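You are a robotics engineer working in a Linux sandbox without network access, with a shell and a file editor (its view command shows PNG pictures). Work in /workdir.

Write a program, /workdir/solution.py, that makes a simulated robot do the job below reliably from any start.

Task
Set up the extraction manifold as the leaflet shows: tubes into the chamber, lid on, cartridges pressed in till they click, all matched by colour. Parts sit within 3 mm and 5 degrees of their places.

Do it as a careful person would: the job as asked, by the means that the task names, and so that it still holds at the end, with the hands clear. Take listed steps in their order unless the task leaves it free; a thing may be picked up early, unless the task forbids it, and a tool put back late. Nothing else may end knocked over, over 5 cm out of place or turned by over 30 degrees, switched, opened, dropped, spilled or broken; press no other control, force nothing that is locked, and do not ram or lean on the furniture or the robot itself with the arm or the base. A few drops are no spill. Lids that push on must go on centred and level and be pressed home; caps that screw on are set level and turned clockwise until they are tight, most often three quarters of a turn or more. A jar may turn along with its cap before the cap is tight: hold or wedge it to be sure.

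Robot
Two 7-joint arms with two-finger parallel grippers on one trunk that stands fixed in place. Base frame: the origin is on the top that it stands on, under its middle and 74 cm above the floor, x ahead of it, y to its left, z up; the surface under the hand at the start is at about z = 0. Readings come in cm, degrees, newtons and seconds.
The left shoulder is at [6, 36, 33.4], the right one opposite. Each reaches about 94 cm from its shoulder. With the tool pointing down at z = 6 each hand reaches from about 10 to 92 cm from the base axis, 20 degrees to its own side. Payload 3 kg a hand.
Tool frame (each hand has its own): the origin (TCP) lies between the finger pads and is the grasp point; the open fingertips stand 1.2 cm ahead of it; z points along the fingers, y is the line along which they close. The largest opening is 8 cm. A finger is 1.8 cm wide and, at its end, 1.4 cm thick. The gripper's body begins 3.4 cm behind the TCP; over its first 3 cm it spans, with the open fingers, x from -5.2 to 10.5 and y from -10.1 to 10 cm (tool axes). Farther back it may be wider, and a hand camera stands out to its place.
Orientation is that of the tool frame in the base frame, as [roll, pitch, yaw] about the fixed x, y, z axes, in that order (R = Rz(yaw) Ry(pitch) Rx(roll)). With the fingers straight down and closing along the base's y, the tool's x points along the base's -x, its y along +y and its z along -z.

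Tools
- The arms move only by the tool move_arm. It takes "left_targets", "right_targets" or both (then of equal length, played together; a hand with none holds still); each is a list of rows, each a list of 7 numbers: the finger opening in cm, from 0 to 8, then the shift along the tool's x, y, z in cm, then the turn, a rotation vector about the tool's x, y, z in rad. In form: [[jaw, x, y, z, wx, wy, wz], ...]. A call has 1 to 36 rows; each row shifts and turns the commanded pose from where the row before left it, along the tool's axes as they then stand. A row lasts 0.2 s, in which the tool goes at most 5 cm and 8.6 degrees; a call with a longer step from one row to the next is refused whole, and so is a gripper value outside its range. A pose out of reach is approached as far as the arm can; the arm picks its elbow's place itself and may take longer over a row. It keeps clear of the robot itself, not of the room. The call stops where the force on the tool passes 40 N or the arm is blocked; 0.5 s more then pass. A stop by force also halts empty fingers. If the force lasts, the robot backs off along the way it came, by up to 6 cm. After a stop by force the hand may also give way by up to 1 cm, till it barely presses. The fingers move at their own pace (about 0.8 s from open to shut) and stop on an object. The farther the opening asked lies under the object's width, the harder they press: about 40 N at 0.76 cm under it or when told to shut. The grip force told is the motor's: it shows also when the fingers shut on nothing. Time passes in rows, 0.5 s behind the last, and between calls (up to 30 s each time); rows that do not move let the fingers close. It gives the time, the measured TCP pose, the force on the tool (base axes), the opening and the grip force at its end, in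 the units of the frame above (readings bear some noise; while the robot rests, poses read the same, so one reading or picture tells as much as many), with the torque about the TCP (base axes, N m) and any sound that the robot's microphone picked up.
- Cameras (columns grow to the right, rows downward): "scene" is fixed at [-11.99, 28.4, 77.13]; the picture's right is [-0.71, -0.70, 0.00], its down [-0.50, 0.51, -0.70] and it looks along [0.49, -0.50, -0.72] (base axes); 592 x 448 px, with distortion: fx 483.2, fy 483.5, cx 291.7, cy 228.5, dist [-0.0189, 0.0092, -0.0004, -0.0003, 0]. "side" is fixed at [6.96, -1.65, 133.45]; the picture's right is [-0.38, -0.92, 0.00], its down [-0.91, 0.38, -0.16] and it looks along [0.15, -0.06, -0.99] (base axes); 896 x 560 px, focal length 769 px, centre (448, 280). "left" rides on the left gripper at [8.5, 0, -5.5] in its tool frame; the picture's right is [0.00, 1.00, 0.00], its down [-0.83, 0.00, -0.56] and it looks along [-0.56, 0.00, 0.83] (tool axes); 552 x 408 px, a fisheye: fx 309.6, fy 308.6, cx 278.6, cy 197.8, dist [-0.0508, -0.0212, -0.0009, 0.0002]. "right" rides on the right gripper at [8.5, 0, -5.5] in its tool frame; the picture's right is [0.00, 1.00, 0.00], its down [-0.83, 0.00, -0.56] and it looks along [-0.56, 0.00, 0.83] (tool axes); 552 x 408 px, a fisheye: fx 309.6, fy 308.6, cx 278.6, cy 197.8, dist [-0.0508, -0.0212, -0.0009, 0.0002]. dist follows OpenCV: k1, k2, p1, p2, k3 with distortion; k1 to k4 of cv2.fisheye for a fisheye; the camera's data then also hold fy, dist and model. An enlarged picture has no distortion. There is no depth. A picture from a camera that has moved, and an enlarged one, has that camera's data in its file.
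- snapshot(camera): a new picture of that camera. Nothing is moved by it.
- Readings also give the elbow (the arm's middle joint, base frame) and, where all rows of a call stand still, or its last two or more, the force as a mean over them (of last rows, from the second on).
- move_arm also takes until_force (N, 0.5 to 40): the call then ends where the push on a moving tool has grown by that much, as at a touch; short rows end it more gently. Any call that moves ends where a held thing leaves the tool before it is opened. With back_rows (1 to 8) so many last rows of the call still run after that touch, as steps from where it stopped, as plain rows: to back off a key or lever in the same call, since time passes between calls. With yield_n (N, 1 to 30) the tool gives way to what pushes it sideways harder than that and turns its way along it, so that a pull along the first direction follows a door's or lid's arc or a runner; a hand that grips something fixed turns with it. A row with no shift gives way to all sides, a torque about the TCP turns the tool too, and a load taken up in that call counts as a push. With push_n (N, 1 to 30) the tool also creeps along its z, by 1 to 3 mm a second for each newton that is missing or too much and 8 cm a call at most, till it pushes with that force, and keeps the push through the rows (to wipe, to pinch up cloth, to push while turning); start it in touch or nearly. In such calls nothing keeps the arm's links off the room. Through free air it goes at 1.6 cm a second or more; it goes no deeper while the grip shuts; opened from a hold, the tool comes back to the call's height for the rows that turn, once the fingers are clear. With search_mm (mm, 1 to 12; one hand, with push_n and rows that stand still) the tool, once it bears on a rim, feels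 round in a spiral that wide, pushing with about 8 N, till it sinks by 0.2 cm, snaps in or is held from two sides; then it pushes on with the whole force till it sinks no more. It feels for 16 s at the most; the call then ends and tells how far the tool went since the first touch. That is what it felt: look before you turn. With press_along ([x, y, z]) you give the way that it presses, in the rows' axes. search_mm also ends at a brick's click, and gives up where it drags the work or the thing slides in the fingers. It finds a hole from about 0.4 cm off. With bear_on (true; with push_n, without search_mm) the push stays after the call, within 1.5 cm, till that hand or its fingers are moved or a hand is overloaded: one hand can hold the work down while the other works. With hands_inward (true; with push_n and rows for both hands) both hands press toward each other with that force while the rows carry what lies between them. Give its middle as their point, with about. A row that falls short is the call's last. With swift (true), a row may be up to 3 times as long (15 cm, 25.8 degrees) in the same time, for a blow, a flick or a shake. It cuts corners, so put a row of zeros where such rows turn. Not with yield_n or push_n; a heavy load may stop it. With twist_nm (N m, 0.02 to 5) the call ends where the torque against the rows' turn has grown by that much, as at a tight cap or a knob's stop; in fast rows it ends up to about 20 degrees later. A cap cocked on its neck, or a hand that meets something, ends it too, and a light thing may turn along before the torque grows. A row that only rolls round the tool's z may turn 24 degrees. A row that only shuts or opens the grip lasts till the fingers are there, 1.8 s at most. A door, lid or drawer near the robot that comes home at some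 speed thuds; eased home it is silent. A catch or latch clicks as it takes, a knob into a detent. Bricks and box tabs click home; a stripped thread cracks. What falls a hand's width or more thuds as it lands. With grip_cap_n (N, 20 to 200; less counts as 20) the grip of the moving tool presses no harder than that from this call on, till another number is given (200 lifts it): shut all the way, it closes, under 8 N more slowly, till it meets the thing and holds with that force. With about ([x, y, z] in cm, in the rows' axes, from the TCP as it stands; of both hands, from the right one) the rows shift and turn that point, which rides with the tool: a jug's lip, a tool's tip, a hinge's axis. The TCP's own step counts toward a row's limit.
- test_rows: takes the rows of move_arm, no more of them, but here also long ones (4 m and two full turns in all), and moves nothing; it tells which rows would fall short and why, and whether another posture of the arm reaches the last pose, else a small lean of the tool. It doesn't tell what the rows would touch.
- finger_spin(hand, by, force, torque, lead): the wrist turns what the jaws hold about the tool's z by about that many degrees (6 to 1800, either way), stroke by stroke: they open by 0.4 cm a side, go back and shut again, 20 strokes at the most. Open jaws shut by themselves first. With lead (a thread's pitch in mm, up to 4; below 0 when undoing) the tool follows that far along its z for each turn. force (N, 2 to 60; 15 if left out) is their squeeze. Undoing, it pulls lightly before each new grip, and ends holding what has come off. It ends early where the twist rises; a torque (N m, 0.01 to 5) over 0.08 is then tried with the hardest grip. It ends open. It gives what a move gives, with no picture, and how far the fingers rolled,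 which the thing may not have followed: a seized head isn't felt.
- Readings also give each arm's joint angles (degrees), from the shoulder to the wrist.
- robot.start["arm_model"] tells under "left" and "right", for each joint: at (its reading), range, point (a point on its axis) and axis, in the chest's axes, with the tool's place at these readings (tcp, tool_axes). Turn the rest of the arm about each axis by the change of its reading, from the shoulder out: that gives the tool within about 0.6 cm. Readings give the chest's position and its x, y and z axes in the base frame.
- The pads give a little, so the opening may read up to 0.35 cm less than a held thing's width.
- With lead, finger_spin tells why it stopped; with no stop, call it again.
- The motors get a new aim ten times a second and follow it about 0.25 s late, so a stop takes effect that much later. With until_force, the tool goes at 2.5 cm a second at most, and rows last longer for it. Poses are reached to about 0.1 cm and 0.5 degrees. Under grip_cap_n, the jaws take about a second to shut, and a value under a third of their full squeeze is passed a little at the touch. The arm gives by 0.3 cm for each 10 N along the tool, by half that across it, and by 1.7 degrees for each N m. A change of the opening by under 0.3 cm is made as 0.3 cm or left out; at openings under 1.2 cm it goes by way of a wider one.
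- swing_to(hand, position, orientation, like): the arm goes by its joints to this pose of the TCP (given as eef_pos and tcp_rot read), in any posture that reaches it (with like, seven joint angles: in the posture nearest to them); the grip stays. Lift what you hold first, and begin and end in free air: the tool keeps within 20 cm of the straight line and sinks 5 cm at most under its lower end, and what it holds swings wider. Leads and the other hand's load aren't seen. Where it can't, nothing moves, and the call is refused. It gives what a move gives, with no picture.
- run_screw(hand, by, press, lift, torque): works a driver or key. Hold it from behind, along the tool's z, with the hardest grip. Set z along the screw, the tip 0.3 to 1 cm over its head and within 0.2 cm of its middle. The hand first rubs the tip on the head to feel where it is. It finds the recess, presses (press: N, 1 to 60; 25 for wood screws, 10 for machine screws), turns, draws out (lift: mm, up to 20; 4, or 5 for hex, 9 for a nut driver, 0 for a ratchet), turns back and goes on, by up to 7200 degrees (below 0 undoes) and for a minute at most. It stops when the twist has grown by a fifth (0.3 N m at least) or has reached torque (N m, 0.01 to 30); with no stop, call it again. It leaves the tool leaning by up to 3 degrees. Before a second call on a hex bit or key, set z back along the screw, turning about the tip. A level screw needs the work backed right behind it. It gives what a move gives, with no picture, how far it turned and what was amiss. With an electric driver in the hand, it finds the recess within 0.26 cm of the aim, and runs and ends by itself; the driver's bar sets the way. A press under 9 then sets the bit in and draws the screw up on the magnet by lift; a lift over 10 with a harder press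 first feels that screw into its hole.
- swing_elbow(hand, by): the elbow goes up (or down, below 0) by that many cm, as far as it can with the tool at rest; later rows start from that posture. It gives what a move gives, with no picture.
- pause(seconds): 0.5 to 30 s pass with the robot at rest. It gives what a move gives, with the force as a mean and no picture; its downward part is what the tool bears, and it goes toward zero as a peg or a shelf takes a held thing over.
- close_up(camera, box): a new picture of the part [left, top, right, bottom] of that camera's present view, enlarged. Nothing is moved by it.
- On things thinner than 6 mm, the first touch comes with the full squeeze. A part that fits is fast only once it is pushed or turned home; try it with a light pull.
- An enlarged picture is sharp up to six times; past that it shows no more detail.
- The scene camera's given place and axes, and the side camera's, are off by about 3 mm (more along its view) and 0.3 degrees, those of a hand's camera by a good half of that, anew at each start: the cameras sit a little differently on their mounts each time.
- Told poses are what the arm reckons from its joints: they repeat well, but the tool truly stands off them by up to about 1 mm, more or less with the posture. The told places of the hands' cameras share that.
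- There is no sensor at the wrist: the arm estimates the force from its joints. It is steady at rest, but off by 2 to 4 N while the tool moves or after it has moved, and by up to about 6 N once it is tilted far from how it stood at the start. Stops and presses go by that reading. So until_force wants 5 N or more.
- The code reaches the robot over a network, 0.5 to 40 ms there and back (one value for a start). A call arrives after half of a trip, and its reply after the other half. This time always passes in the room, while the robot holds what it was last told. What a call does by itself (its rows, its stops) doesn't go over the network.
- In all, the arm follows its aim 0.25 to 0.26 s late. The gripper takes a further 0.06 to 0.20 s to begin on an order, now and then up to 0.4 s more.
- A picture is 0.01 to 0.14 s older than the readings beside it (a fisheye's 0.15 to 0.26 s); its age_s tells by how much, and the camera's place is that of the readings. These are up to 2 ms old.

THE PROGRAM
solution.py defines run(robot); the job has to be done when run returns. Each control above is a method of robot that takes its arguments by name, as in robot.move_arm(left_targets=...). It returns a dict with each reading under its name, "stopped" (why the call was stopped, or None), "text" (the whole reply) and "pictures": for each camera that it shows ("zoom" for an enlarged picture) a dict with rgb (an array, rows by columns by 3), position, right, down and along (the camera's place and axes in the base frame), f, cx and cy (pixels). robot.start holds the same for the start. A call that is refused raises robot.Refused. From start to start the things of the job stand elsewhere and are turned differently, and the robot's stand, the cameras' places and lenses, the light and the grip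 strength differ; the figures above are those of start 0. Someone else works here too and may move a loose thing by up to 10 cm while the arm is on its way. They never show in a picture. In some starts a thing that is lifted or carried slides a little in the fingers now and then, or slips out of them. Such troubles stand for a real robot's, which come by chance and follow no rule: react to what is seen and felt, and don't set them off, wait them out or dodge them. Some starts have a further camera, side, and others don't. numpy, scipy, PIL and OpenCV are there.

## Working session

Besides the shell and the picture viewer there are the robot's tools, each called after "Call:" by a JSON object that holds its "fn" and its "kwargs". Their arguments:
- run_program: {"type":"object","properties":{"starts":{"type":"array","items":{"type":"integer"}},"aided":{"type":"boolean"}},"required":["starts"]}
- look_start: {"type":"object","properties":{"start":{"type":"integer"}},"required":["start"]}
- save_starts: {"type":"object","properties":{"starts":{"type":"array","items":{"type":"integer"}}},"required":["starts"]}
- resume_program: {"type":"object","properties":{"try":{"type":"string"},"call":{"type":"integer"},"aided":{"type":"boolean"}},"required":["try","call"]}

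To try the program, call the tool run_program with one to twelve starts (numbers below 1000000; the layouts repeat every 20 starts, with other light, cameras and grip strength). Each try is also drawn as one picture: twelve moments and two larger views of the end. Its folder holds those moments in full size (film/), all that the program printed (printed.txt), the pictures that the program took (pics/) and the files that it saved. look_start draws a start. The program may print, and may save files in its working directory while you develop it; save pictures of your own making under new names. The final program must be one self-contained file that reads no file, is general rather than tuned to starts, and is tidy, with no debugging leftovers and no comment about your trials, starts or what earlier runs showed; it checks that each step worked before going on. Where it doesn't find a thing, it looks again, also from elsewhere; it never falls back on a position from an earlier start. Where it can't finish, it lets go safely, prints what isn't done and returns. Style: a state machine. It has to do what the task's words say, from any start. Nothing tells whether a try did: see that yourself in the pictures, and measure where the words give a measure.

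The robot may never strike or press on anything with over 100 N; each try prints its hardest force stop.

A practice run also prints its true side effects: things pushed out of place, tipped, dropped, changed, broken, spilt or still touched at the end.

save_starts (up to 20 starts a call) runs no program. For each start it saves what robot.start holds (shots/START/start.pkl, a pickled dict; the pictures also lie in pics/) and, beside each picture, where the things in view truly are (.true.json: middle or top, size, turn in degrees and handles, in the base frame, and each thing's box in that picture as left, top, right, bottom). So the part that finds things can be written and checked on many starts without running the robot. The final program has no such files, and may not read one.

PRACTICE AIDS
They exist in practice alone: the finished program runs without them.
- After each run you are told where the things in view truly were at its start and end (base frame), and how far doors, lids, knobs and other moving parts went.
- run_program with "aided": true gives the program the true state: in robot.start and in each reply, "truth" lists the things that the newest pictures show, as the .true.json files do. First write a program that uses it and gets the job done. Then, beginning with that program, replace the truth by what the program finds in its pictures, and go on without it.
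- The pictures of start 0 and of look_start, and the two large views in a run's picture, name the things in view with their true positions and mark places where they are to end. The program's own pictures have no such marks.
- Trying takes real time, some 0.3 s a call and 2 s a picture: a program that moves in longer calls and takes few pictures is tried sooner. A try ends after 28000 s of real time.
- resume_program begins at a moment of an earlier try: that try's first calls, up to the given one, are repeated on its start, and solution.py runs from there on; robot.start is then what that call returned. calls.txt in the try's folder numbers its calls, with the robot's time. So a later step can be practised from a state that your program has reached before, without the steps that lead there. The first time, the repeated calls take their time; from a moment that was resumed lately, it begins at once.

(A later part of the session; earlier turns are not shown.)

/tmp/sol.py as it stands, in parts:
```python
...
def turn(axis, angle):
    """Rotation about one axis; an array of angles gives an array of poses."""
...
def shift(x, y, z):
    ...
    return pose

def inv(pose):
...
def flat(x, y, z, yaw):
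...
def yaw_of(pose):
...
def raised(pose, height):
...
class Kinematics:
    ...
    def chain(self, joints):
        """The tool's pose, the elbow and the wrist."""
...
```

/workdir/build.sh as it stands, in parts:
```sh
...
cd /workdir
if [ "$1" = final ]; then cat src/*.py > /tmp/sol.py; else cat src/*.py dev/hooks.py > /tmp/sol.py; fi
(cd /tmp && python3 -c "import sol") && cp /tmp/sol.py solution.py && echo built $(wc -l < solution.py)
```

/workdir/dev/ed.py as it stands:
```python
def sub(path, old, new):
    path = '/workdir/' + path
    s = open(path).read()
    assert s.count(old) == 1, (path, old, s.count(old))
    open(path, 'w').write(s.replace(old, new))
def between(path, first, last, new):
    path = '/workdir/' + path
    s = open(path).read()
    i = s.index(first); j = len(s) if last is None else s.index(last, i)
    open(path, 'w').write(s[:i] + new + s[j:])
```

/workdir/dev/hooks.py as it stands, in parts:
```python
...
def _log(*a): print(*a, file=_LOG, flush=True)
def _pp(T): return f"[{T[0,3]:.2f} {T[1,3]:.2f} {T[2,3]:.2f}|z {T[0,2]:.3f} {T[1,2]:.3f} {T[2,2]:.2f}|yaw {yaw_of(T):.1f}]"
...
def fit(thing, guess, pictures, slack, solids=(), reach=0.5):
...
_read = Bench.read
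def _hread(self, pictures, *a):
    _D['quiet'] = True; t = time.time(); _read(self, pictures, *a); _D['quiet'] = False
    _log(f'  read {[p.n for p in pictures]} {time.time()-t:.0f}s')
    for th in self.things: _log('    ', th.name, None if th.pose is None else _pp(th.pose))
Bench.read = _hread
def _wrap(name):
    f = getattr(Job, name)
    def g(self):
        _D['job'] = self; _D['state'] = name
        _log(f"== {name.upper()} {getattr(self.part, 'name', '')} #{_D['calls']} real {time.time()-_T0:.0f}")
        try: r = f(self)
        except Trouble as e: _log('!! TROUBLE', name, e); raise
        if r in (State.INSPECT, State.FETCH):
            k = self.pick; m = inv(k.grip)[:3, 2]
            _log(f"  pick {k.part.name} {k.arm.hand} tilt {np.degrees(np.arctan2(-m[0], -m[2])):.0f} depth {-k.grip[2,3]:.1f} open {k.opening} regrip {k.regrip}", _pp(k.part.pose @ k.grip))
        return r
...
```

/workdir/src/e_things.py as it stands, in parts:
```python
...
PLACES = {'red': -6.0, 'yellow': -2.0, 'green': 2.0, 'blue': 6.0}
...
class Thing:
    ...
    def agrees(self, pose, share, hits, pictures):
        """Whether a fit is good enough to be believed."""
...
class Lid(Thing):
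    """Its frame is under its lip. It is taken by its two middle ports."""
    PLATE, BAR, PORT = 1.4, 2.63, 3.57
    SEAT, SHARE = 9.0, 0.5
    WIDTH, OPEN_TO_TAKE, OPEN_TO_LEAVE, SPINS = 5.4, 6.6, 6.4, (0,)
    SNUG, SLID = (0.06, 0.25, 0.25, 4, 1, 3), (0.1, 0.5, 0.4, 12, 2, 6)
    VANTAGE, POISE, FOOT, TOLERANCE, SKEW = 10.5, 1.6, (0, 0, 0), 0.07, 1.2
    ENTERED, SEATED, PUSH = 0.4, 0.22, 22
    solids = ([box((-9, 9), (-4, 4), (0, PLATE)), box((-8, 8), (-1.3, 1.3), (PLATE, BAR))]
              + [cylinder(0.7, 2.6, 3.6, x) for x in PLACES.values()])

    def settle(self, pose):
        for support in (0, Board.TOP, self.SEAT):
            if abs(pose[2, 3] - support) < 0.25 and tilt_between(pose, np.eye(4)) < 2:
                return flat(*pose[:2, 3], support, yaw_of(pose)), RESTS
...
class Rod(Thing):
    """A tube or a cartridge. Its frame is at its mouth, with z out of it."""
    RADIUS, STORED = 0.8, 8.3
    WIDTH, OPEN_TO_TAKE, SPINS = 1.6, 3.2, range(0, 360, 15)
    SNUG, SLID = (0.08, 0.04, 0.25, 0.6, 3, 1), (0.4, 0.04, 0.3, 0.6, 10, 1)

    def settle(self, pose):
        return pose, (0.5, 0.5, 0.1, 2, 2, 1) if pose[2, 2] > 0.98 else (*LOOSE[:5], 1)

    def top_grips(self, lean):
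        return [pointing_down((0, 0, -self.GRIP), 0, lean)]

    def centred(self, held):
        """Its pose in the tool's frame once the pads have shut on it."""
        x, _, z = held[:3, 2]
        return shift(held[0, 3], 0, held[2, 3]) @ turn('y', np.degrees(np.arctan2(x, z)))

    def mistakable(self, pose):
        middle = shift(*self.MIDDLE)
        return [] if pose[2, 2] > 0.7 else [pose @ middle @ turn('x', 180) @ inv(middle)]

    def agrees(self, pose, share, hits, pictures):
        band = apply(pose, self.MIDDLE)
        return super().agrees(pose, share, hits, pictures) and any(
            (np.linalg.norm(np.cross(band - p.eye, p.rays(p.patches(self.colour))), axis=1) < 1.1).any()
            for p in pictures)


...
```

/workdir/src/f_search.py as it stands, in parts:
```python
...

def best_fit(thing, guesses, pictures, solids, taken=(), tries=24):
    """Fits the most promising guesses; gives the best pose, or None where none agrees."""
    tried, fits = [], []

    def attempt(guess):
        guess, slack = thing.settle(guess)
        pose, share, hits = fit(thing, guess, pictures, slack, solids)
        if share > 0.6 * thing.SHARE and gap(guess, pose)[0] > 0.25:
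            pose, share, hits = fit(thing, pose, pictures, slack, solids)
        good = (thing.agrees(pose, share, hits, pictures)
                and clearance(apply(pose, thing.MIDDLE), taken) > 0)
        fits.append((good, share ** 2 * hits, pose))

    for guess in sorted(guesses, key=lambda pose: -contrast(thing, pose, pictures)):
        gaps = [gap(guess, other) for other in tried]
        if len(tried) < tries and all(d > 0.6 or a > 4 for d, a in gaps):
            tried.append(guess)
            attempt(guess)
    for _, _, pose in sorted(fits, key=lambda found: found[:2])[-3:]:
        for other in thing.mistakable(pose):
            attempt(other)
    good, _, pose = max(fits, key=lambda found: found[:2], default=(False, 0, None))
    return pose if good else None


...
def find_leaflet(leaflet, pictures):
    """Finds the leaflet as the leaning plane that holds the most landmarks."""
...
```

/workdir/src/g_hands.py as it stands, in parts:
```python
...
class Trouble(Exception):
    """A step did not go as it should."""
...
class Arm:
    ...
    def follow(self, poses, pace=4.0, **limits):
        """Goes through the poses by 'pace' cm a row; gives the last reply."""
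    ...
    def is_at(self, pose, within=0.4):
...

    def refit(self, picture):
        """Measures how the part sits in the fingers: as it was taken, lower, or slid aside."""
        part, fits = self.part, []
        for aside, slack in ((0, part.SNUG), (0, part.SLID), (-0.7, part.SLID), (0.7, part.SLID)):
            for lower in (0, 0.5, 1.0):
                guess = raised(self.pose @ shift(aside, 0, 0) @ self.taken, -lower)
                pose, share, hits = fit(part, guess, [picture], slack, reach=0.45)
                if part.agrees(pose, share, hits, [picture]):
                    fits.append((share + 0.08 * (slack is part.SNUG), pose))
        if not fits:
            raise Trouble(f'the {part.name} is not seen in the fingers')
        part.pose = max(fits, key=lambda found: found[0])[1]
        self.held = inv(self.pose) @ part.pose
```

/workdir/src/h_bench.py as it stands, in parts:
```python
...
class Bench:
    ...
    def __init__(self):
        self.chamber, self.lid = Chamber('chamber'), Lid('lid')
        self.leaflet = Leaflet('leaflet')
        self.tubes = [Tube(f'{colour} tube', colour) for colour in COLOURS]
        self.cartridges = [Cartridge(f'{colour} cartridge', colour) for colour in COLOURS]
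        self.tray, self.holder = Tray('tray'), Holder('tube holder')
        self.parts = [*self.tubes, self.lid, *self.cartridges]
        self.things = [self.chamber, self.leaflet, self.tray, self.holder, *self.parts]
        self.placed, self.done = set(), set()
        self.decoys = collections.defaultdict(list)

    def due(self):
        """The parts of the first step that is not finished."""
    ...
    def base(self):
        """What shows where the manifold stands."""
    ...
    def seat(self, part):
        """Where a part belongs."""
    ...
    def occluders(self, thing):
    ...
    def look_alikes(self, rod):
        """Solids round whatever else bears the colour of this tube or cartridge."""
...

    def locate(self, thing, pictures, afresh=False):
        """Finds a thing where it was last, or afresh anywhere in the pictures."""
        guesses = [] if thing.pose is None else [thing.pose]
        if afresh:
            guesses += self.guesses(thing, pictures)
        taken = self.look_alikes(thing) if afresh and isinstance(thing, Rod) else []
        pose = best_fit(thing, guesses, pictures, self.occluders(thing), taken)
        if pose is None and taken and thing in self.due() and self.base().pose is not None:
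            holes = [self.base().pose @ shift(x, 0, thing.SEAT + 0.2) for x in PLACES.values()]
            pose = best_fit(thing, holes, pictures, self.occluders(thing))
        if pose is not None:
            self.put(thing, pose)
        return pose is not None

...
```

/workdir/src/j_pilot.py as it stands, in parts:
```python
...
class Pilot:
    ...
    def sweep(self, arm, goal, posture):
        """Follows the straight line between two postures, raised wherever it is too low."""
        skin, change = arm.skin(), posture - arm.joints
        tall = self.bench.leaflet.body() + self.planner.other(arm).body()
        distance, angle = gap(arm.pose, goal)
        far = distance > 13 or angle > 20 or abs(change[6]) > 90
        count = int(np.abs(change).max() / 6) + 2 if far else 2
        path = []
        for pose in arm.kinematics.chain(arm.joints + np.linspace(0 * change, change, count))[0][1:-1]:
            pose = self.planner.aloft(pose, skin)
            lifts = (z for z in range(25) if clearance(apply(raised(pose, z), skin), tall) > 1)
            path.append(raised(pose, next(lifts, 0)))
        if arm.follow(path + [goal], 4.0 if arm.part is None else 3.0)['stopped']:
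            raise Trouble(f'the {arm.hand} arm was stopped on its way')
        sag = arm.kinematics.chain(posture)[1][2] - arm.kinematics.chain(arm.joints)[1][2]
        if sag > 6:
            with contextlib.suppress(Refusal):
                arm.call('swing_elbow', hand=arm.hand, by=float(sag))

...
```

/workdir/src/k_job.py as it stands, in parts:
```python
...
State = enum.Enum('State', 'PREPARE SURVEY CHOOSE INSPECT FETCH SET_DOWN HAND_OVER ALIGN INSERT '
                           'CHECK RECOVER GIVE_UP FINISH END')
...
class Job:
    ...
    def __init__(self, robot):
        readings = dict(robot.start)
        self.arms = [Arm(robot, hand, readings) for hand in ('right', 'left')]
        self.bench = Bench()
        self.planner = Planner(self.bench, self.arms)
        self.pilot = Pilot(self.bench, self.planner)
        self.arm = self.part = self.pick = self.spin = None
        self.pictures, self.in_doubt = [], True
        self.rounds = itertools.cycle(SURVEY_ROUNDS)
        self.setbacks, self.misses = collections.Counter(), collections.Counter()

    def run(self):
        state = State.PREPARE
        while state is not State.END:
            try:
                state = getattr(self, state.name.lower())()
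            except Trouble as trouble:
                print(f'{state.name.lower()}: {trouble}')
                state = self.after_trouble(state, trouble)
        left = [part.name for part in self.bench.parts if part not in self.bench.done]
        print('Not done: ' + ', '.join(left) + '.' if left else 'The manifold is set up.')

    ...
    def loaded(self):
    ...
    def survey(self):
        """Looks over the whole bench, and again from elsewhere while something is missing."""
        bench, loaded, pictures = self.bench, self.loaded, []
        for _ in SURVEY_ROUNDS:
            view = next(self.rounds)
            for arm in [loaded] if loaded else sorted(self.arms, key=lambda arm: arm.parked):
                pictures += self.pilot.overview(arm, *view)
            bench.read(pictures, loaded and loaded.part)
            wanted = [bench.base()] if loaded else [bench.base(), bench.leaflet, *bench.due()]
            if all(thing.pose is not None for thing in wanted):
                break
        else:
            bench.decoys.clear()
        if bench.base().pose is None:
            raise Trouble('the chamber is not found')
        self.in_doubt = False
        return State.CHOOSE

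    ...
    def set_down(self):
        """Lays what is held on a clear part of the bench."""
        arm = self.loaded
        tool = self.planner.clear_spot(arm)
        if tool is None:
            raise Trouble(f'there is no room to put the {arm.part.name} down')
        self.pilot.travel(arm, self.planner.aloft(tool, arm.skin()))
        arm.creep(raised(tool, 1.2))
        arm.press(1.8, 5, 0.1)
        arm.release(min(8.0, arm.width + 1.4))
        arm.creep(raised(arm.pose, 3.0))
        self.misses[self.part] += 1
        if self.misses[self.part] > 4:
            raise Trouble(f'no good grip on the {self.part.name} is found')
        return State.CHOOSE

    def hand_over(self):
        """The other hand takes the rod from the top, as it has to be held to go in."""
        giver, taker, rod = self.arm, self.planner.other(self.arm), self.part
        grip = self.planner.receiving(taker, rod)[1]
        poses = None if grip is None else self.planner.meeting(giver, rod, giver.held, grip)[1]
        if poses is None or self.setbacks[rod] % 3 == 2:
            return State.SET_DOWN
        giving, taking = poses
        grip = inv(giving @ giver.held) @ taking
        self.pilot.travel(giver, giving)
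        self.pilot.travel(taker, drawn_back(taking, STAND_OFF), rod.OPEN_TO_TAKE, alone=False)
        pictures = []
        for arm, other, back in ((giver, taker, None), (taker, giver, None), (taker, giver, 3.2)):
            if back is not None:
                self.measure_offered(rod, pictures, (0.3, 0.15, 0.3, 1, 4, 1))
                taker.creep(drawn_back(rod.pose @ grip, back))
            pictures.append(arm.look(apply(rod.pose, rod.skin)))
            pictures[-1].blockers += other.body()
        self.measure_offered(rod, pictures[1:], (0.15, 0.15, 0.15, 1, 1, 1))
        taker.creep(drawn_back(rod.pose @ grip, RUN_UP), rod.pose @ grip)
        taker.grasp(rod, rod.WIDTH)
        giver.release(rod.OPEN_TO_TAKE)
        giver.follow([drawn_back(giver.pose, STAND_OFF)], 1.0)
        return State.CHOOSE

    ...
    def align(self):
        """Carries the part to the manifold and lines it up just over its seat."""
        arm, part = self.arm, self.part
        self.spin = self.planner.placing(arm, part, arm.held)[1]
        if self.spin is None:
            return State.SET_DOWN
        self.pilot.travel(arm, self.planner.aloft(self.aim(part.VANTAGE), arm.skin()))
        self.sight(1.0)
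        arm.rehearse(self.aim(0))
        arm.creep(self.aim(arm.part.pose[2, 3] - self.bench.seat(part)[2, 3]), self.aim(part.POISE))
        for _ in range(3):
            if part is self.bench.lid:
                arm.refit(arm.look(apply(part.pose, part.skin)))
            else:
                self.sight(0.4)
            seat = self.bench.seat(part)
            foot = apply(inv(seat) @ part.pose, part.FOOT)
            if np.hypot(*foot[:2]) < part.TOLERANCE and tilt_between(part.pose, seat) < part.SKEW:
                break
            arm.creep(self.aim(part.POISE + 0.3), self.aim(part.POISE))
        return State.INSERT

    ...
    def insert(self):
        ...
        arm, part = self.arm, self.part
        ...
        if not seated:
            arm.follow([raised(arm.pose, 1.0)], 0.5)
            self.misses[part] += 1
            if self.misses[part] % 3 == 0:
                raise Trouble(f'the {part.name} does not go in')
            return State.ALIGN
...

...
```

```bash
cd /workdir && python3 - <<'EOF'
exec(open('dev/ed.py').read())
# close-ups have to be surer
sub('src/f_search.py', '''def best_fit(thing, guesses, pictures, solids, taken=(), tries=24):
    """Fits the most promising guesses; gives the best pose, or None where none agrees."""''',
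'''def best_fit(thing, guesses, pictures, solids, taken=(), doubt=0.0):
    """Fits the most promising guesses; gives the best pose, or None where none agrees."""''')
sub('src/f_search.py', "good = (thing.agrees(pose, share, hits, pictures)", "good = (thing.agrees(pose, share - doubt, hits, pictures)")
sub('src/f_search.py', "len(tried) < tries and", "len(tried) < 24 and")
between('src/h_bench.py', '    def locate(', None, '''    def locate(self, thing, pictures):
        """Measures a thing where it was last; tells whether it is still there."""
        doubt = 0.15 if thing in (self.chamber, self.lid) else 0.0
        pose = best_fit(thing, [thing.pose], pictures, self.occluders(thing), doubt=doubt)
        return self.put(thing, pose)

    def search(self, thing, pictures):
        """Looks for a thing anywhere in the pictures; tells whether it is found."""
        guesses = [*self.guesses(thing, pictures)] + ([] if thing.pose is None else [thing.pose])
        taken = self.look_alikes(thing) if isinstance(thing, Rod) else []
        pose = best_fit(thing, guesses, pictures, self.occluders(thing), taken)
        if pose is None and taken and thing in self.due() and self.base().pose is not None:
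            holes = [self.base().pose @ shift(x, 0, thing.SEAT + 0.2) for x in PLACES.values()]
            pose = best_fit(thing, holes, pictures, self.occluders(thing))
        return self.put(thing, pose)

    def put(self, thing, pose):
        """Notes a thing's pose, if there is one; what is already assembled goes with it."""
        if pose is None:
            return False
        thing.pose = pose
        if thing is self.base():
            self.chamber.pose = pose if thing is self.chamber else flat(*pose[:2, 3], 0, yaw_of(pose))
            for part in self.done - {self.lid}:
                part.pose = self.seat(part)
        return True

    def read(self, pictures, held=None):
        """Finds everything afresh; tells whether the manifold and all that is due are found."""
        find_leaflet(self.leaflet, pictures)
        loose = [self.lid, *self.cartridges, self.tray, self.holder, *self.tubes]
        loose = [thing for thing in loose if thing not in self.done and thing is not held]
        for thing in loose:
            thing.pose = None
        self.lost = not self.search(self.base(), pictures)
        for thing in loose:
            self.search(thing, pictures)
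        wanted = [] if held else [self.leaflet, *self.due()]
        return not self.lost and all(thing.pose is not None for thing in wanted)
''')
sub('src/h_bench.py', "        self.decoys = collections.defaultdict(list)\n", "        self.decoys = collections.defaultdict(list)\n        self.lost = True\n")
sub('src/k_job.py', '''            bench.read(pictures, loaded and loaded.part)
            wanted = [bench.base()] if loaded else [bench.base(), bench.leaflet, *bench.due()]
            if all(thing.pose is not None for thing in wanted):
                break
''', '''            if bench.read(pictures, loaded and loaded.part):
                break
''')
sub('src/k_job.py', "        if bench.base().pose is None:\n", "        if bench.lost:\n")
# attempts
sub('src/k_job.py', "self.setbacks, self.misses = collections.Counter(), collections.Counter()", "self.setbacks, self.entries = collections.Counter(), collections.Counter()\n        self.attempt = 0")
sub('src/k_job.py', '''        while state is not State.END:
            try:
                state = getattr(self, state.name.lower())()
            except Trouble as trouble:
''', '''        while state is not State.END:
            self.entries[state, self.part] += 1
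            self.attempt = self.entries[state, self.part]
            try:
                state = getattr(self, state.name.lower())()
            except Exception as trouble:
''')
sub('src/k_job.py', '''        self.misses[self.part] += 1
        if self.misses[self.part] > 4:
''', '''        if self.attempt > 4:
''')
sub('src/k_job.py', "self.setbacks[rod] % 3 == 2", "self.attempt % 3 == 0")
sub('src/k_job.py', '''            self.misses[part] += 1
            if self.misses[part] % 3 == 0:
''', '''            if self.attempt % 3 == 0:
''')
sub('src/k_job.py', "        if self.spin is None:\n", "        if self.spin is None or self.attempt % 6 == 0:\n")
sub('src/j_pilot.py', '''        if arm.follow(path + [goal], 4.0 if arm.part is None else 3.0)['stopped']:
            raise Trouble(f'the {arm.hand} arm was stopped on its way')
        sag = arm.kinematics.chain(posture)[1][2] - arm.kinematics.chain(arm.joints)[1][2]
        if sag > 6:
''', '''        for poses in (path + [goal], [goal]):
            if arm.follow(poses, 4.0 if arm.part is None else 3.0)['stopped']:
                raise Trouble(f'the {arm.hand} arm was stopped on its way')
            if arm.is_at(goal):
                break
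        sag = arm.kinematics.chain(posture)[1][2] - arm.kinematics.chain(arm.joints)[1][2]
        if sag > 6:
''')
between('src/g_hands.py', '    def refit(self, picture):', None, '''    def refit(self, picture):
        """Measures how the part sits in the fingers: as it was taken, slid, or pivoted."""
        part, fits = self.part, []
        changes = [(0.08, np.eye(4), part.SNUG)]
        changes += [(0.0, shift(aside, 0, 0), part.SLID) for aside in (0, -0.7, 0.7)]
        changes += [(-0.05, turn('y', angle), part.SLID) for angle in part.PIVOTS]
        for (bonus, change, slack), lower in itertools.product(changes, (0, 0.5, 1.0)):
            guess = raised(self.pose @ change @ self.taken, -lower)
            pose, share, hits = fit(part, guess, [picture], slack, reach=0.45)
            if part.agrees(pose, share, hits, [picture]):
                fits.append((share + bonus, pose))
        if not fits:
            raise Trouble(f'the {part.name} is not seen in the fingers')
        part.pose = max(fits, key=lambda found: found[0])[1]
        self.held = inv(self.pose) @ part.pose
''')
sub('src/e_things.py', "    SNUG, SLID = (0.06, 0.25, 0.25, 4, 1, 3), (0.1, 0.5, 0.4, 12, 2, 6)\n", "    SNUG, SLID, PIVOTS = (0.06, 0.25, 0.25, 4, 1, 3), (0.1, 0.5, 0.4, 12, 2, 6), (-15, 15)\n")
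sub('src/e_things.py', "(0.4, 0.04, 0.3, 0.6, 10, 1)\n", "(0.4, 0.04, 0.3, 0.6, 10, 1)\n    PIVOTS = -27, -19, -10, 10, 19, 27\n")
sub('dev/hooks.py', "t = time.time(); _read(self, pictures, *a); _D", "t = time.time(); r = _read(self, pictures, *a); _D")
sub('dev/hooks.py', "None if th.pose is None else _pp(th.pose))\n", "None if th.pose is None else _pp(th.pose))\n    return r\n")
sub('dev/hooks.py', "        except Trouble as e: _log('!! TROUBLE', name, e); raise\n", "        except Trouble as e: _log('!! TROUBLE', name, e); raise\n        except Exception: _log('!! CRASH', name, __import__('traceback').format_exc()); raise\n")
EOF
cat dev/t_plan.py dev/t_survey.py; cat dev/t_slide.py; python3 dev/sum.py 021_start19
```

```text
import sys;sys.path.insert(0,'/workdir/dev')
from lib import *
import time
class R:
    def __init__(s,n): s.start=load(f'/workdir/shots/{n}/start.pkl')
S=load('/tmp/survey2.pkl')
def desc(pick):
    if pick is None:return 'NONE'
    g=pick.grip;m=inv(g)[:3,2]
    return f"{pick.arm.hand[0]}{np.degrees(np.arctan2(-m[0],-m[2])):.0f}"+('' if from_the_top(g) else f"/d{-g[2,3]:.1f}/b{np.hypot(*g[:2,3]):.2f}/o{pick.opening}/r{tilt_between(pick.part.pose@g,turn('x',180)):.0f}")+('/REGRIP' if pick.regrip else '')
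def setpose(arm,T):
    arm.readings[arm.hand+'_eef_pos']=T[:3,3];arm.readings[arm.hand+'_tcp_rot']=Rotation.from_matrix(T[:3,:3]).as_euler('xyz',degrees=True)
def one(s,change=None):
    t0=time.time();b=Bench();r=R(s%20);rd=dict(r.start);arms=[Arm(r,h,rd) for h in('right','left')];P=Planner(b,arms)
    for t in b.things: t.pose=S[s%20][t.name][0]
    b.leaflet.solids=S[s%20]['leaflet'][1];o=[s];n=0
    if change and not change(b,s):return
    while b.due():
        due=b.due();st=[p for p in due if p.pose[2,2]>.8]
        res=[(P.pick(p),p) for p in (st[:1] or due)]
        (c,pick),p=min(res,key=lambda x:x[0][0])
        if c>4 or not st: o.append(f'{p.name[0]}{p.name.split()[-1][0].upper()}:{desc(pick)}={c:.1f}')
        if pick and pick.regrip and n<5:
            n+=1;a=pick.arm;a.part=p;a.held=inv(pick.grip);setpose(a,p.pose@pick.grip);rd[a.hand+'_grip_width']=pick.width
            T=P.clear_spot(a);a.part=None;o.append('NOSPOT' if T is None else f'->({T[0,3]:.0f},{T[1,3]:.0f})')
            if T is not None: p.pose=T@a.held;continue
        p.pose=b.seat(p);b.done.add(p);b.placed.add(p)
    print(*o,round(time.time()-t0),flush=True)
if __name__=='__main__':
    from multiprocessing import Pool
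    Pool(2).map(one,[int(a) for a in sys.argv[1:]] or range(20),1)
import sys;sys.path.insert(0,'/workdir/dev')
from lib import *
import time
def one(s):
    t0=time.time();T=truth(s);o=[s];b=Bench()
    P=[pic(s,f'z{h}{k}') for h in'rl' for k in range(3)];b.read(P)
    for t,name,m in[(b.chamber,'manifold chamber',(1.75,0,4.8)),(b.lid,'manifold lid',(0,0,1.8)),(b.tray,'cartridge holder',(0,0,1)),(b.holder,'collection tube holder',(0,0,1.7))]+[(r,'collection tube',(0,0,-3.75)) for r in b.tubes]+[(r,'extraction cartridge',(0,0,-3.65)) for r in b.cartridges]:
        if t.pose is None:o.append('NONE-'+t.name);continue
        d=min(np.linalg.norm(apply(t.pose,m)-x['centre']) for x in T[name]);p,q,n=fit(t,t.pose,P,t.settle(t.pose)[1],b.occluders(t))
        o.append(f'{q:.2f}'+(f' BAD-{t.name}-{d:.1f}' if d>.35 else ''))
    print(*o,round(time.time()-t0,1),flush=True);return {t.name:(t.pose,t.solids) for t in b.things}
if __name__=='__main__':
    from multiprocessing import Pool
    S=[int(a) for a in sys.argv[1:]] or range(20)
    pickle.dump(dict(zip(S,Pool(2).map(one,S,1))),open('/tmp/survey2.pkl','wb'))
exec(open('/workdir/dev/t_hand.py').read().split("if __name__")[0])
last=None
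for d,i,f,th,p,tool,z,tr in cases(*sys.argv[1:]):
    t=apply(inv(tool),tr['centre'])
    if last is None or last[0]!=(d,f['name']) or np.linalg.norm(last[1]-t)>0.12:
        print(d[-11:],i,f['pics'],f['name'][:12],'true',t.round(2),'tilt',tr['tilt'],'lean %.0f'%tilt_between(tool,turn('x',180)))
    last=(d,f['name']),t
## 021_start19
PREPARE SURVEY [short L15 0.3/0] SWING 
 yt#34: i [short L43 0.4/0] (r t0 d0.4 o3.2) f a n h0.02 c 
 gt#71: i [short L96 1.4/0] (r t0 d0.4 o3.2) f a [short L114 32.6/5] n h-0.08 c 
 bt#107: i (r t0 d0.4 o3.2) f a n h0.01 c 
 rt#146: i (r t0 d0.4 o3.2) f a n h-0.01 c 
 l#179: i (l t-10 d-4.1 o6.6) f a n h-0.05 c 
 gc#213: i (l t0 d1.4 o3.2) f a n snap c 
 yc#247: i (l t-10 d1.4 o3.2) f a n snap c 
 rc#281: i (l t75 d5.8 o2.8) f HAND_OVER a [short L411 0.4/0] SWING n snap SEARCH [STOP L426] c 
 bc#331: i 
   L447 !! TROUBLE inspect the blue cartridge cannot be reached
    RECOVER SURVEY 
 bc#364: i 
   L490 !! TROUBLE inspect the blue cartridge cannot be reached
    RECOVER SURVEY 
 bc#398: i (r t135 d3.6 o8.0 R) f SET_DOWN 
 bc#421: i (l t90 d4.8 o2.8) f HAND_OVER SET_DOWN 
 bc#446: i (l t90 d4.8 o2.8) f [STOP L616] 
   L617 !! TROUBLE fetch the blue cartridge slipped out of the fingers
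    RECOVER SWING SURVEY 
 bc#492: i [short L656 0.4/0] (r t-105 d3.9 o2.8) f HAND_OVER a n snap SEARCH [STOP L715] c FINISH
 low: SUR.pads=0.97/116@0 INS.tube=0.7/83@13 FET.tube=0.7/125@15 ALI.tube=0.71/37@31 ALI.cham=0.57/124@19 CHE.cham=0.63/237@42 CHE.tube=0.59/86@34 INS.lid=0.91/245@44 FET.lid=0.92/369@46 ALI.lid=0.86/58@141 CHE.lid=0.86/175@67 INS.cart=0.0/0@74 FET.cart=0.47/45@116 ALI.cart=0.65/50@63 CHE.cart=0.77/141@59 INS.tray=0.51/11@114 HAN.cart=0.67/89@82 | 550 real 1113
```

```bash
cd /workdir && export OMP_NUM_THREADS=1 OPENBLAS_NUM_THREADS=1 && python3 - <<'EOF'
exec(open('dev/ed.py').read())
between('src/h_bench.py', '    def read(', None, '''    def read(self, pictures, held=None):
        """Finds everything afresh; tells whether the manifold and all that is due are found."""
        find_leaflet(self.leaflet, pictures)
        things = [self.lid, self.chamber, *self.cartridges, self.tray, self.holder, *self.tubes]
        loose = set(things) - self.done - {self.chamber, held}
        for thing in loose:
            thing.pose = None
        found = [thing for thing in things
                 if (thing in loose or thing is self.base()) and self.search(thing, pictures)]
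        self.lost = self.base() not in found
        wanted = [] if held else [self.leaflet, *self.due()]
        return not self.lost and all(thing.pose is not None for thing in wanted)
''')
EOF
sed -n '436,447p;476,490p;519,560p' runs/021_start19/log.txt | grep -v "^   #" | cut -c1-200; python3 dev/show.py /tmp/a.png 2 600 021_start19:73
```

```text
  fit89 red cartridge p[328, 331] share 0.86 hits 166 moved 0.34/2.3 [20.89 8.83 19.02|z -0.006 0.039 1.00|yaw -31.4] ERR [-0.09 -0.02 -0.02] tilt 2.3/3
== CHOOSE red cartridge #331 real 659
  pick blue cartridge right tilt 135 depth 3.6 open 8.0 regrip True [31.45 -8.24 1.72|z -0.044 0.170 -0.98|yaw -84.1]
== INSPECT blue cartridge #331 real 661
  fit90 blue cartridge p[334, 337] share 0.90 hits 140 moved 0.26/2.3 [27.80 -8.46 0.92|z -0.991 -0.120 0.06|yaw -168.8] ERR [-0.28  0.08 -0.21] tilt 86.4/88
  fit91 blue cartridge p[334, 337] share 0.90 hits 140 moved 0.00/0.0 [27.80 -8.46 0.91|z -0.991 -0.120 0.06|yaw -168.7] ERR [-0.28  0.08 -0.21] tilt 86.4/88
  fit92 blue cartridge p[334, 337] share 0.53 hits 82 moved 0.13/0.7 [32.63 -7.91 0.71|z 0.992 0.115 -0.05|yaw -167.7] ERR [-2.69 -0.23 -0.  ] tilt 92.9/88
  fit93 tray p[334, 337] share 0.82 hits 31 moved 0.09/0.2 [23.98 -19.81 -0.01|z 0.001 0.000 1.00|yaw -95.3] 
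  fit94 tray p[334, 337] share 0.85 hits 22 moved 0.02/0.0 [23.96 -19.82 0.00|z -0.000 -0.000 1.00|yaw 84.7] 
!! TROUBLE inspect the blue cartridge cannot be reached
     green cartridge [27.76 4.37 19.06|z 0.001 -0.001 1.00|yaw -32.2]
     yellow cartridge [24.38 6.50 19.07|z 0.001 -0.001 1.00|yaw -32.2]
     red cartridge [20.99 8.63 19.08|z 0.001 -0.001 1.00|yaw -32.2]
== CHOOSE blue cartridge #364 real 705
  pick blue cartridge right tilt 135 depth 3.6 open 8.0 regrip True [31.38 -8.23 1.87|z -0.062 0.168 -0.98|yaw -84.2]
== INSPECT blue cartridge #364 real 707
  fit95 blue cartridge p[368, 371] share 0.90 hits 140 moved 0.33/1.4 [27.82 -8.44 0.94|z -0.991 -0.120 0.06|yaw -175.6] ERR [-0.27  0.1  -0.19] tilt 86.3/88
  fit96 blue cartridge p[368, 371] share 0.90 hits 141 moved 0.03/0.5 [27.81 -8.43 0.91|z -0.991 -0.118 0.06|yaw -176.0] ERR [-0.27  0.1  -0.2 ] tilt 86.8/88
  fit97 blue cartridge p[368, 371] share 0.52 hits 81 moved 0.16/1.1 [32.66 -7.91 0.77|z 0.993 0.110 -0.04|yaw -177.1] ERR [-2.67 -0.21  0.01] tilt 92.2/88
  fit98 tray p[368, 371] share 0.84 hits 32 moved 0.15/0.1 [24.01 -19.79 -0.02|z 0.001 0.000 1.00|yaw -95.3] 
  fit99 tray p[368, 371] share 0.84 hits 22 moved 0.03/0.0 [23.98 -19.80 0.00|z -0.000 -0.000 1.00|yaw 84.7] 
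!! TROUBLE inspect the blue cartridge cannot be reached
     yellow cartridge [24.31 6.43 19.10|z -0.001 0.000 1.00|yaw -31.8]
     red cartridge [20.91 8.53 19.09|z -0.001 0.000 1.00|yaw -31.8]
== CHOOSE blue cartridge #398 real 762
  pick blue cartridge right tilt 135 depth 3.6 open 8.0 regrip True [31.52 -8.26 1.85|z -0.061 0.168 -0.98|yaw -83.9]
== INSPECT blue cartridge #398 real 764
  fit100 blue cartridge p[402, 405] share 0.91 hits 143 moved 0.15/1.5 [27.84 -8.51 1.07|z -0.990 -0.122 0.07|yaw -168.7] ERR [-0.24  0.03 -0.07] tilt 86.1/88
  fit101 blue cartridge p[402, 405] share 0.52 hits 81 moved 0.15/1.1 [32.67 -7.96 0.87|z 0.992 0.118 -0.05|yaw -167.0] ERR [-2.65 -0.29  0.15] tilt 92.8/88
  fit102 tray p[402, 405] share 0.91 hits 35 moved 0.09/0.1 [24.04 -19.81 -0.02|z 0.001 0.001 1.00|yaw -95.4] 
  fit103 tray p[402, 405] share 0.86 hits 22 moved 0.02/0.0 [24.03 -19.81 -0.01|z 0.000 0.000 1.00|yaw 84.6] 
  pick blue cartridge right tilt 135 depth 3.6 open 8.0 regrip True [31.51 -8.06 1.62|z -0.067 -0.008 -1.00|yaw -83.0]
== FETCH blue cartridge #405 real 783
  fit104 blue cartridge p[410] share 0.90 hits 68 moved 0.19/2.1 [27.95 -8.66 1.13|z -0.984 -0.154 0.09|yaw -169.4] ERR [-0.16 -0.   -0.08] tilt 85.1/88
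  fit105 blue cartridge p[410] share 0.69 hits 40 moved 0.35/3.1 [32.80 -8.13 0.96|z 0.992 0.115 -0.05|yaw -167.2] ERR [-2.52 -0.46  0.24] tilt 92.8/88
  fit106 blue cartridge p[410] share 0.69 hits 40 moved 0.03/0.4 [32.81 -8.15 0.98|z 0.993 0.110 -0.04|yaw -166.4] ERR [-2.51 -0.46  0.24] tilt 92.5/88
  fit107 blue cartridge p[402, 405, 410] share 0.80 hits 185 moved 0.39/3.9 [27.86 -8.43 0.83|z -0.993 -0.112 0.03|yaw -164.6] ERR [-0.21  0.08 -0.19] tilt 88.2/88
  fit108 blue cartridge p[402, 405, 410] share 0.80 hits 185 moved 0.00/0.0 [27.86 -8.43 0.83|z -0.993 -0.111 0.03|yaw -164.5] ERR [-0.21  0.08 -0.19] tilt 88.2/88
  fit109 blue cartridge p[402, 405, 410] share 0.48 hits 104 moved 0.20/2.0 [32.72 -7.97 0.84|z 0.996 0.091 -0.00|yaw -112.6] ERR [-2.61 -0.2  -0.05] tilt 90.2/88
== CHOOSE blue cartridge #415 real 805
== SET_DOWN blue cartridge #415 real 805
== CHOOSE blue cartridge #421 real 833
  pick blue cartridge left tilt 90 depth 4.8 open 2.8 regrip False [36.69 -21.00 1.44|z -0.001 -0.002 -1.00|yaw 60.1]
== INSPECT blue cartridge #421 real 843
```

View /tmp/a.png

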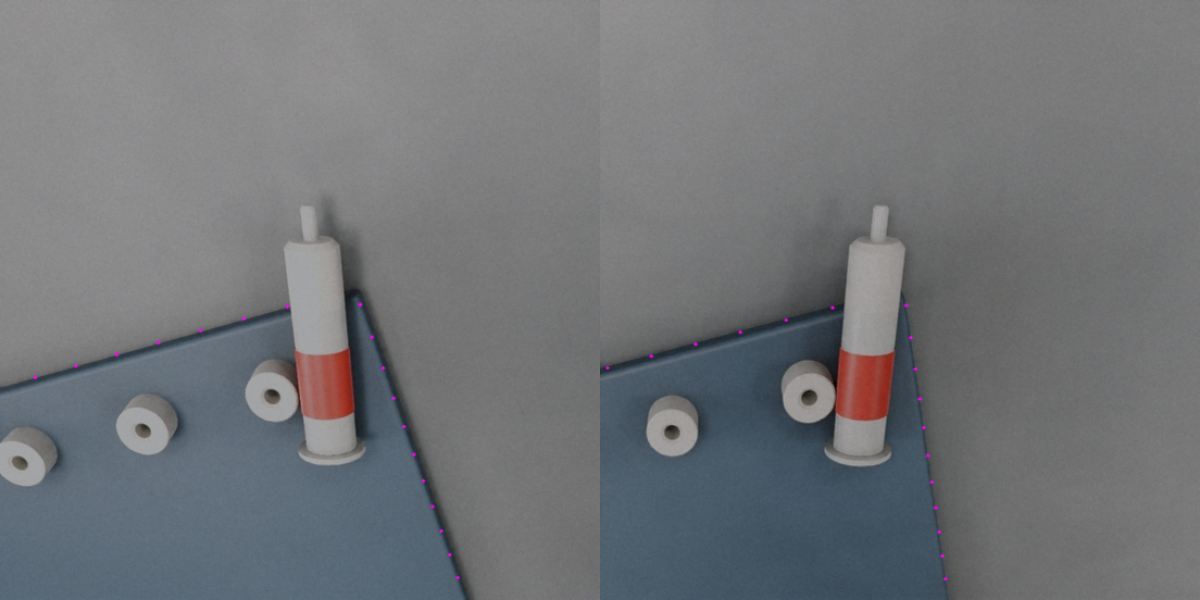

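```bash
cd /workdir && export OMP_NUM_THREADS=1 OPENBLAS_NUM_THREADS=1 && python3 dev/show.py /tmp/a.png 2 500 021_start19:90; sed -n '464,475p' runs/021_start19/log.txt | cut -c1-150;  sed -n '560,620p' runs/021_start19/log.txt | cut -c1-190 | grep -v POSTURE
```

```text
  POSTURE want [ 67.  -5.   3. 117.   0.  68.   5.] got [  1. -11.  65. 116.  10.  69.  -3.] [24.00 -14.00 38.00|z 0.000 -0.000 -1.00|yaw 115.0] off 0
  read [342, 345, 348, 351, 355, 358, 361, 364] 10s
     chamber [26.06 5.44 0.00|z 0.000 0.000 1.00|yaw -32.2]
     leaflet [44.79 -0.78 0.00|z 0.000 0.000 1.00|yaw -1.0]
     tray [24.16 -19.77 0.02|z -0.000 -0.001 1.00|yaw -95.3]
     tube holder [26.62 31.85 -0.06|z -0.001 -0.003 1.00|yaw 86.3]
     blue tube [31.14 2.25 8.55|z 0.000 0.000 1.00|yaw -32.2]
     green tube [27.75 4.38 8.55|z 0.000 0.000 1.00|yaw -32.2]
     yellow tube [24.37 6.51 8.55|z 0.000 0.000 1.00|yaw -32.2]
     red tube [20.98 8.63 8.55|z 0.000 0.000 1.00|yaw -32.2]
     lid [26.06 5.44 9.02|z 0.001 -0.001 1.00|yaw -32.2]
     blue cartridge [27.71 -8.49 1.24|z -0.993 -0.108 0.04|yaw -176.6]
   #425 t742 l  n31  [ 41.12 -23.5   24.29] F [0.4, -1.0, 1.1] w 8.0 q[33,34,33,90,-20,62,-49]  
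   #428 t745 l  n3  [ 32.3  -18.64  24.29] F [0.0, -0.7, 2.1] w 8.0   
  fit110 blue cartridge p[427, 430] share 0.90 hits 145 moved 0.31/2.9 [34.18 -25.36 1.01|z -0.510 -0.859 0.05|yaw -112.7] ERR [-0.05 -0.13 -0.07] tilt 87.1/88
  fit111 blue cartridge p[427, 430] share 0.90 hits 144 moved 0.01/0.1 [34.19 -25.36 1.02|z -0.510 -0.859 0.05|yaw -113.0] ERR [-0.05 -0.13 -0.07] tilt 87.0/88
  fit112 blue cartridge p[427, 430] share 0.56 hits 83 moved 0.08/1.4 [36.64 -21.23 0.69|z 0.509 0.858 -0.08|yaw -115.3] ERR [-1.32 -2.26  0.06] tilt 94.4/88
  fit113 tray p[427, 430] share 0.77 hits 41 moved 0.13/0.2 [24.16 -19.87 -0.01|z -0.000 -0.000 1.00|yaw -95.5] 
  fit114 tray p[427, 430] share 0.51 hits 11 moved 0.01/0.1 [24.17 -19.87 -0.00|z 0.000 -0.000 1.00|yaw 84.6] 
  pick blue cartridge left tilt 90 depth 4.8 open 2.8 regrip False [36.65 -21.20 1.57|z -0.027 -0.045 -1.00|yaw 59.3]
== FETCH blue cartridge #430 real 873
   #431 t756 l  n2  [ 36.74 -20.97  22.28] F [0.5, -1.3, 2.0] w 2.83   
   #433 t764 l  n35 {'until_force': 9} [ 36.64 -21.28   5.13] F [-0.6, -1.2, 0.4] w 2.83   
  fit115 blue cartridge p[435] share 0.70 hits 55 moved 0.20/3.3 [34.22 -25.19 0.94|z -0.513 -0.858 -0.00|yaw 0.6] ERR [-0.01  0.05  0.06] tilt 90.3/88
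  fit116 blue cartridge p[435] share 0.47 hits 45 moved 0.09/2.6 [36.71 -20.98 0.96|z 0.504 0.863 -0.04|yaw -110.5] ERR [-1.23 -2.03  0.2 ] tilt 92.3/88
  fit117 blue cartridge p[427, 430, 435] share 0.76 hits 181 moved 0.19/2.5 [34.18 -25.37 0.96|z -0.508 -0.861 0.04|yaw -110.4] ERR [-0.07 -0.12 -0.08] tilt 87.7/88
  fit118 blue cartridge p[427, 430, 435] share 0.48 hits 117 moved 0.07/2.0 [36.64 -21.22 0.70|z 0.515 0.854 -0.07|yaw -115.2] ERR [-1.34 -2.24  0.07] tilt 94.2/88
   #436 t767 l  n8 {'until_force': 9} [ 36.62 -21.16   1.54] F [-0.4, -0.3, 0.5] w 2.83   
   #437 t769 l  n1 {'grip_cap_n': 20} [ 36.63 -21.16   1.51] F [-0.9, -0.4, 0.1] w 1.45   
   #438 t770 l  n1 {'grip_cap_n': 200} [ 36.63 -21.16   1.51] F [-0.8, -0.2, 0.1] w 1.43   
   #439 t772 l  n5  [ 36.62 -21.14   4.55] F [-1.6, -0.8, 1.1] w 1.43   
   #440 t775 l  n13  [ 36.67 -21.22  22.69] F [0.7, -0.1, 0.4] w 1.43 q[30,27,35,103,-17,54,-49]  
== CHOOSE blue cartridge #440 real 892
== HAND_OVER blue cartridge #440 real 892
== SET_DOWN blue cartridge #440 real 893
   #441 t780 l  n19  [ 35.92 -20.01  22.73] F [0.9, -1.0, -0.2] w 1.43 q[47,22,16,106,-7,54,66]  
   #442 t787 l  n36 {'until_force': 9} [ 36.06 -20.05   5.12] F [-1.0, -1.5, 1.4] w 1.43   
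   #443 t789 l  n4 {'until_force': 9} [ 36.02 -20.08   3.17] F [1.1, -1.7, 2.6] w 1.43   
   #444 t793 l  n18 {'until_force': 5} [ 36.04 -20.1    1.64] F [0.7, -1.1, 1.2] w 1.43  stopped in row 18 (left hand): the force on the tool changed by as much as was asked; the commanded p
   #445 t794 l  n1  [ 36.04 -20.1    1.63] F [0.5, -1.1, 1.0] w 2.83   
   #446 t796 l  n6 {'until_force': 9} [ 36.08 -20.06   4.6 ] F [2.1, -3.2, -1.3] w 2.83   
== CHOOSE blue cartridge #446 real 916
  pick blue cartridge left tilt 90 depth 4.8 open 2.8 regrip False [36.08 -20.10 1.55|z 0.005 0.000 -1.00|yaw -179.7]
== INSPECT blue cartridge #446 real 924
   #447 t806 l  n12  [ 36.02 -20.13  22.29] F [0.3, -2.8, 1.3] w 2.83 q[48,22,15,106,-8,52,67]  
   #448 t808 l  n2  [ 36.03 -15.12  24.23] F [1.3, -3.3, 2.4] w 8.0   
   #451 t811 l  n3  [ 36.12 -25.06  24.3 ] F [0.1, 0.4, 1.7] w 8.0   
  fit119 blue cartridge p[450, 453] share 0.90 hits 143 moved 0.14/3.9 [40.91 -20.04 1.06|z 0.997 0.003 0.07|yaw -1.1] ERR [-0.03 -0.05 -0.11] tilt 85.8/88
  fit120 blue cartridge p[450, 453] share 0.56 hits 83 moved 0.05/0.0 [36.10 -20.05 0.65|z -0.997 -0.003 -0.07|yaw -1.1] ERR [ 2.44 -0.04  0.02] tilt 94.2/88
  fit121 tray p[450, 453] share 0.95 hits 55 moved 0.08/0.1 [24.14 -19.80 -0.04|z 0.001 0.000 1.00|yaw -95.4] 
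  fit122 tray p[450, 453] share 1.00 hits 22 moved 0.01/0.0 [24.14 -19.80 0.00|z -0.000 -0.000 1.00|yaw 84.6] 
  pick blue cartridge left tilt 90 depth 4.8 open 2.8 regrip False [36.06 -20.05 1.50|z 0.073 0.000 -1.00|yaw -179.8]
== FETCH blue cartridge #453 real 938
   #454 t819 l  n2  [ 35.88 -20.03  22.37] F [0.4, -1.6, 1.2] w 2.81   
   #456 t826 l  n35 {'until_force': 9} [ 35.77 -20.03   4.72] F [1.8, -2.0, 1.8] w 2.81   
  fit123 blue cartridge p[458] share 0.67 hits 53 moved 0.30/0.5 [40.63 -20.06 1.16|z 0.998 -0.002 0.07|yaw -1.3] ERR [-0.31 -0.06  0.02] tilt 86.2/88
  fit124 blue cartridge p[458] share 0.67 hits 53 moved 0.01/0.0 [40.62 -20.06 1.17|z 0.998 -0.002 0.07|yaw -1.3] ERR [-0.32 -0.06  0.03] tilt 86.3/88
  fit125 blue cartridge p[458] share 0.47 hits 45 moved 0.08/1.5 [35.78 -20.07 0.92|z -0.999 -0.003 -0.04|yaw -2.1] ERR [ 2.13 -0.06  0.16] tilt 92.3/88
  fit126 blue cartridge p[450, 453, 458] share 0.82 hits 195 moved 0.37/0.6 [40.92 -20.05 0.96|z 0.998 0.002 0.05|yaw -1.5] ERR [-0.02 -0.05 -0.14] tilt 86.9/88
  fit127 blue cartridge p[450, 453, 458] share 0.82 hits 195 moved 0.00/0.0 [40.92 -20.05 0.96|z 0.999 0.002 0.05|yaw -1.5] ERR [-0.02 -0.05 -0.14] tilt 86.9/88
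  fit128 blue cartridge p[450, 453, 458] share 0.52 hits 126 moved 0.05/0.5 [36.09 -20.05 0.67|z -0.998 -0.003 -0.06|yaw -1.3] ERR [ 2.44 -0.05  0.  ] tilt 93.7/88
   #459 t830 l  n7 {'until_force': 9} [ 36.08 -20.06   1.57] F [-0.8, -2.6, 0.9] w 2.81   
   #460 t831 l  n1 {'grip_cap_n': 20} [ 36.07 -20.07   1.55] F [-0.6, -2.4, 1.2] w 1.45   
   #461 t832 l  n1 {'grip_cap_n': 200} [ 36.07 -20.07   1.55] F [-1.1, -2.2, 1.3] w 1.43   
   #462 t834 l  n6  [ 36.15 -20.06   4.48] F [0.5, -1.2, 1.7] w 1.43   
   #463 t836 l  n13  [ 36.05 -20.06  15.74] F [1.6, -1.1, 0.3] w 0.0 q[50,27,13,109,-13,44,71] stopped in row 8 (left hand): the held thing left the tool; the commanded pose is now the measu
!! TROUBLE fetch the blue cartridge slipped out of the fingers
== RECOVER blue cartridge #463 real 954
   #464 t837 l  n4  [ 35.8  -20.06  19.24] F [1.1, -0.5, -1.4] w 0.0   
   #465 t838 l  n3  [ 35.87 -20.07  22.28] F [-0.3, -1.7, -0.1] w 0.0   
```

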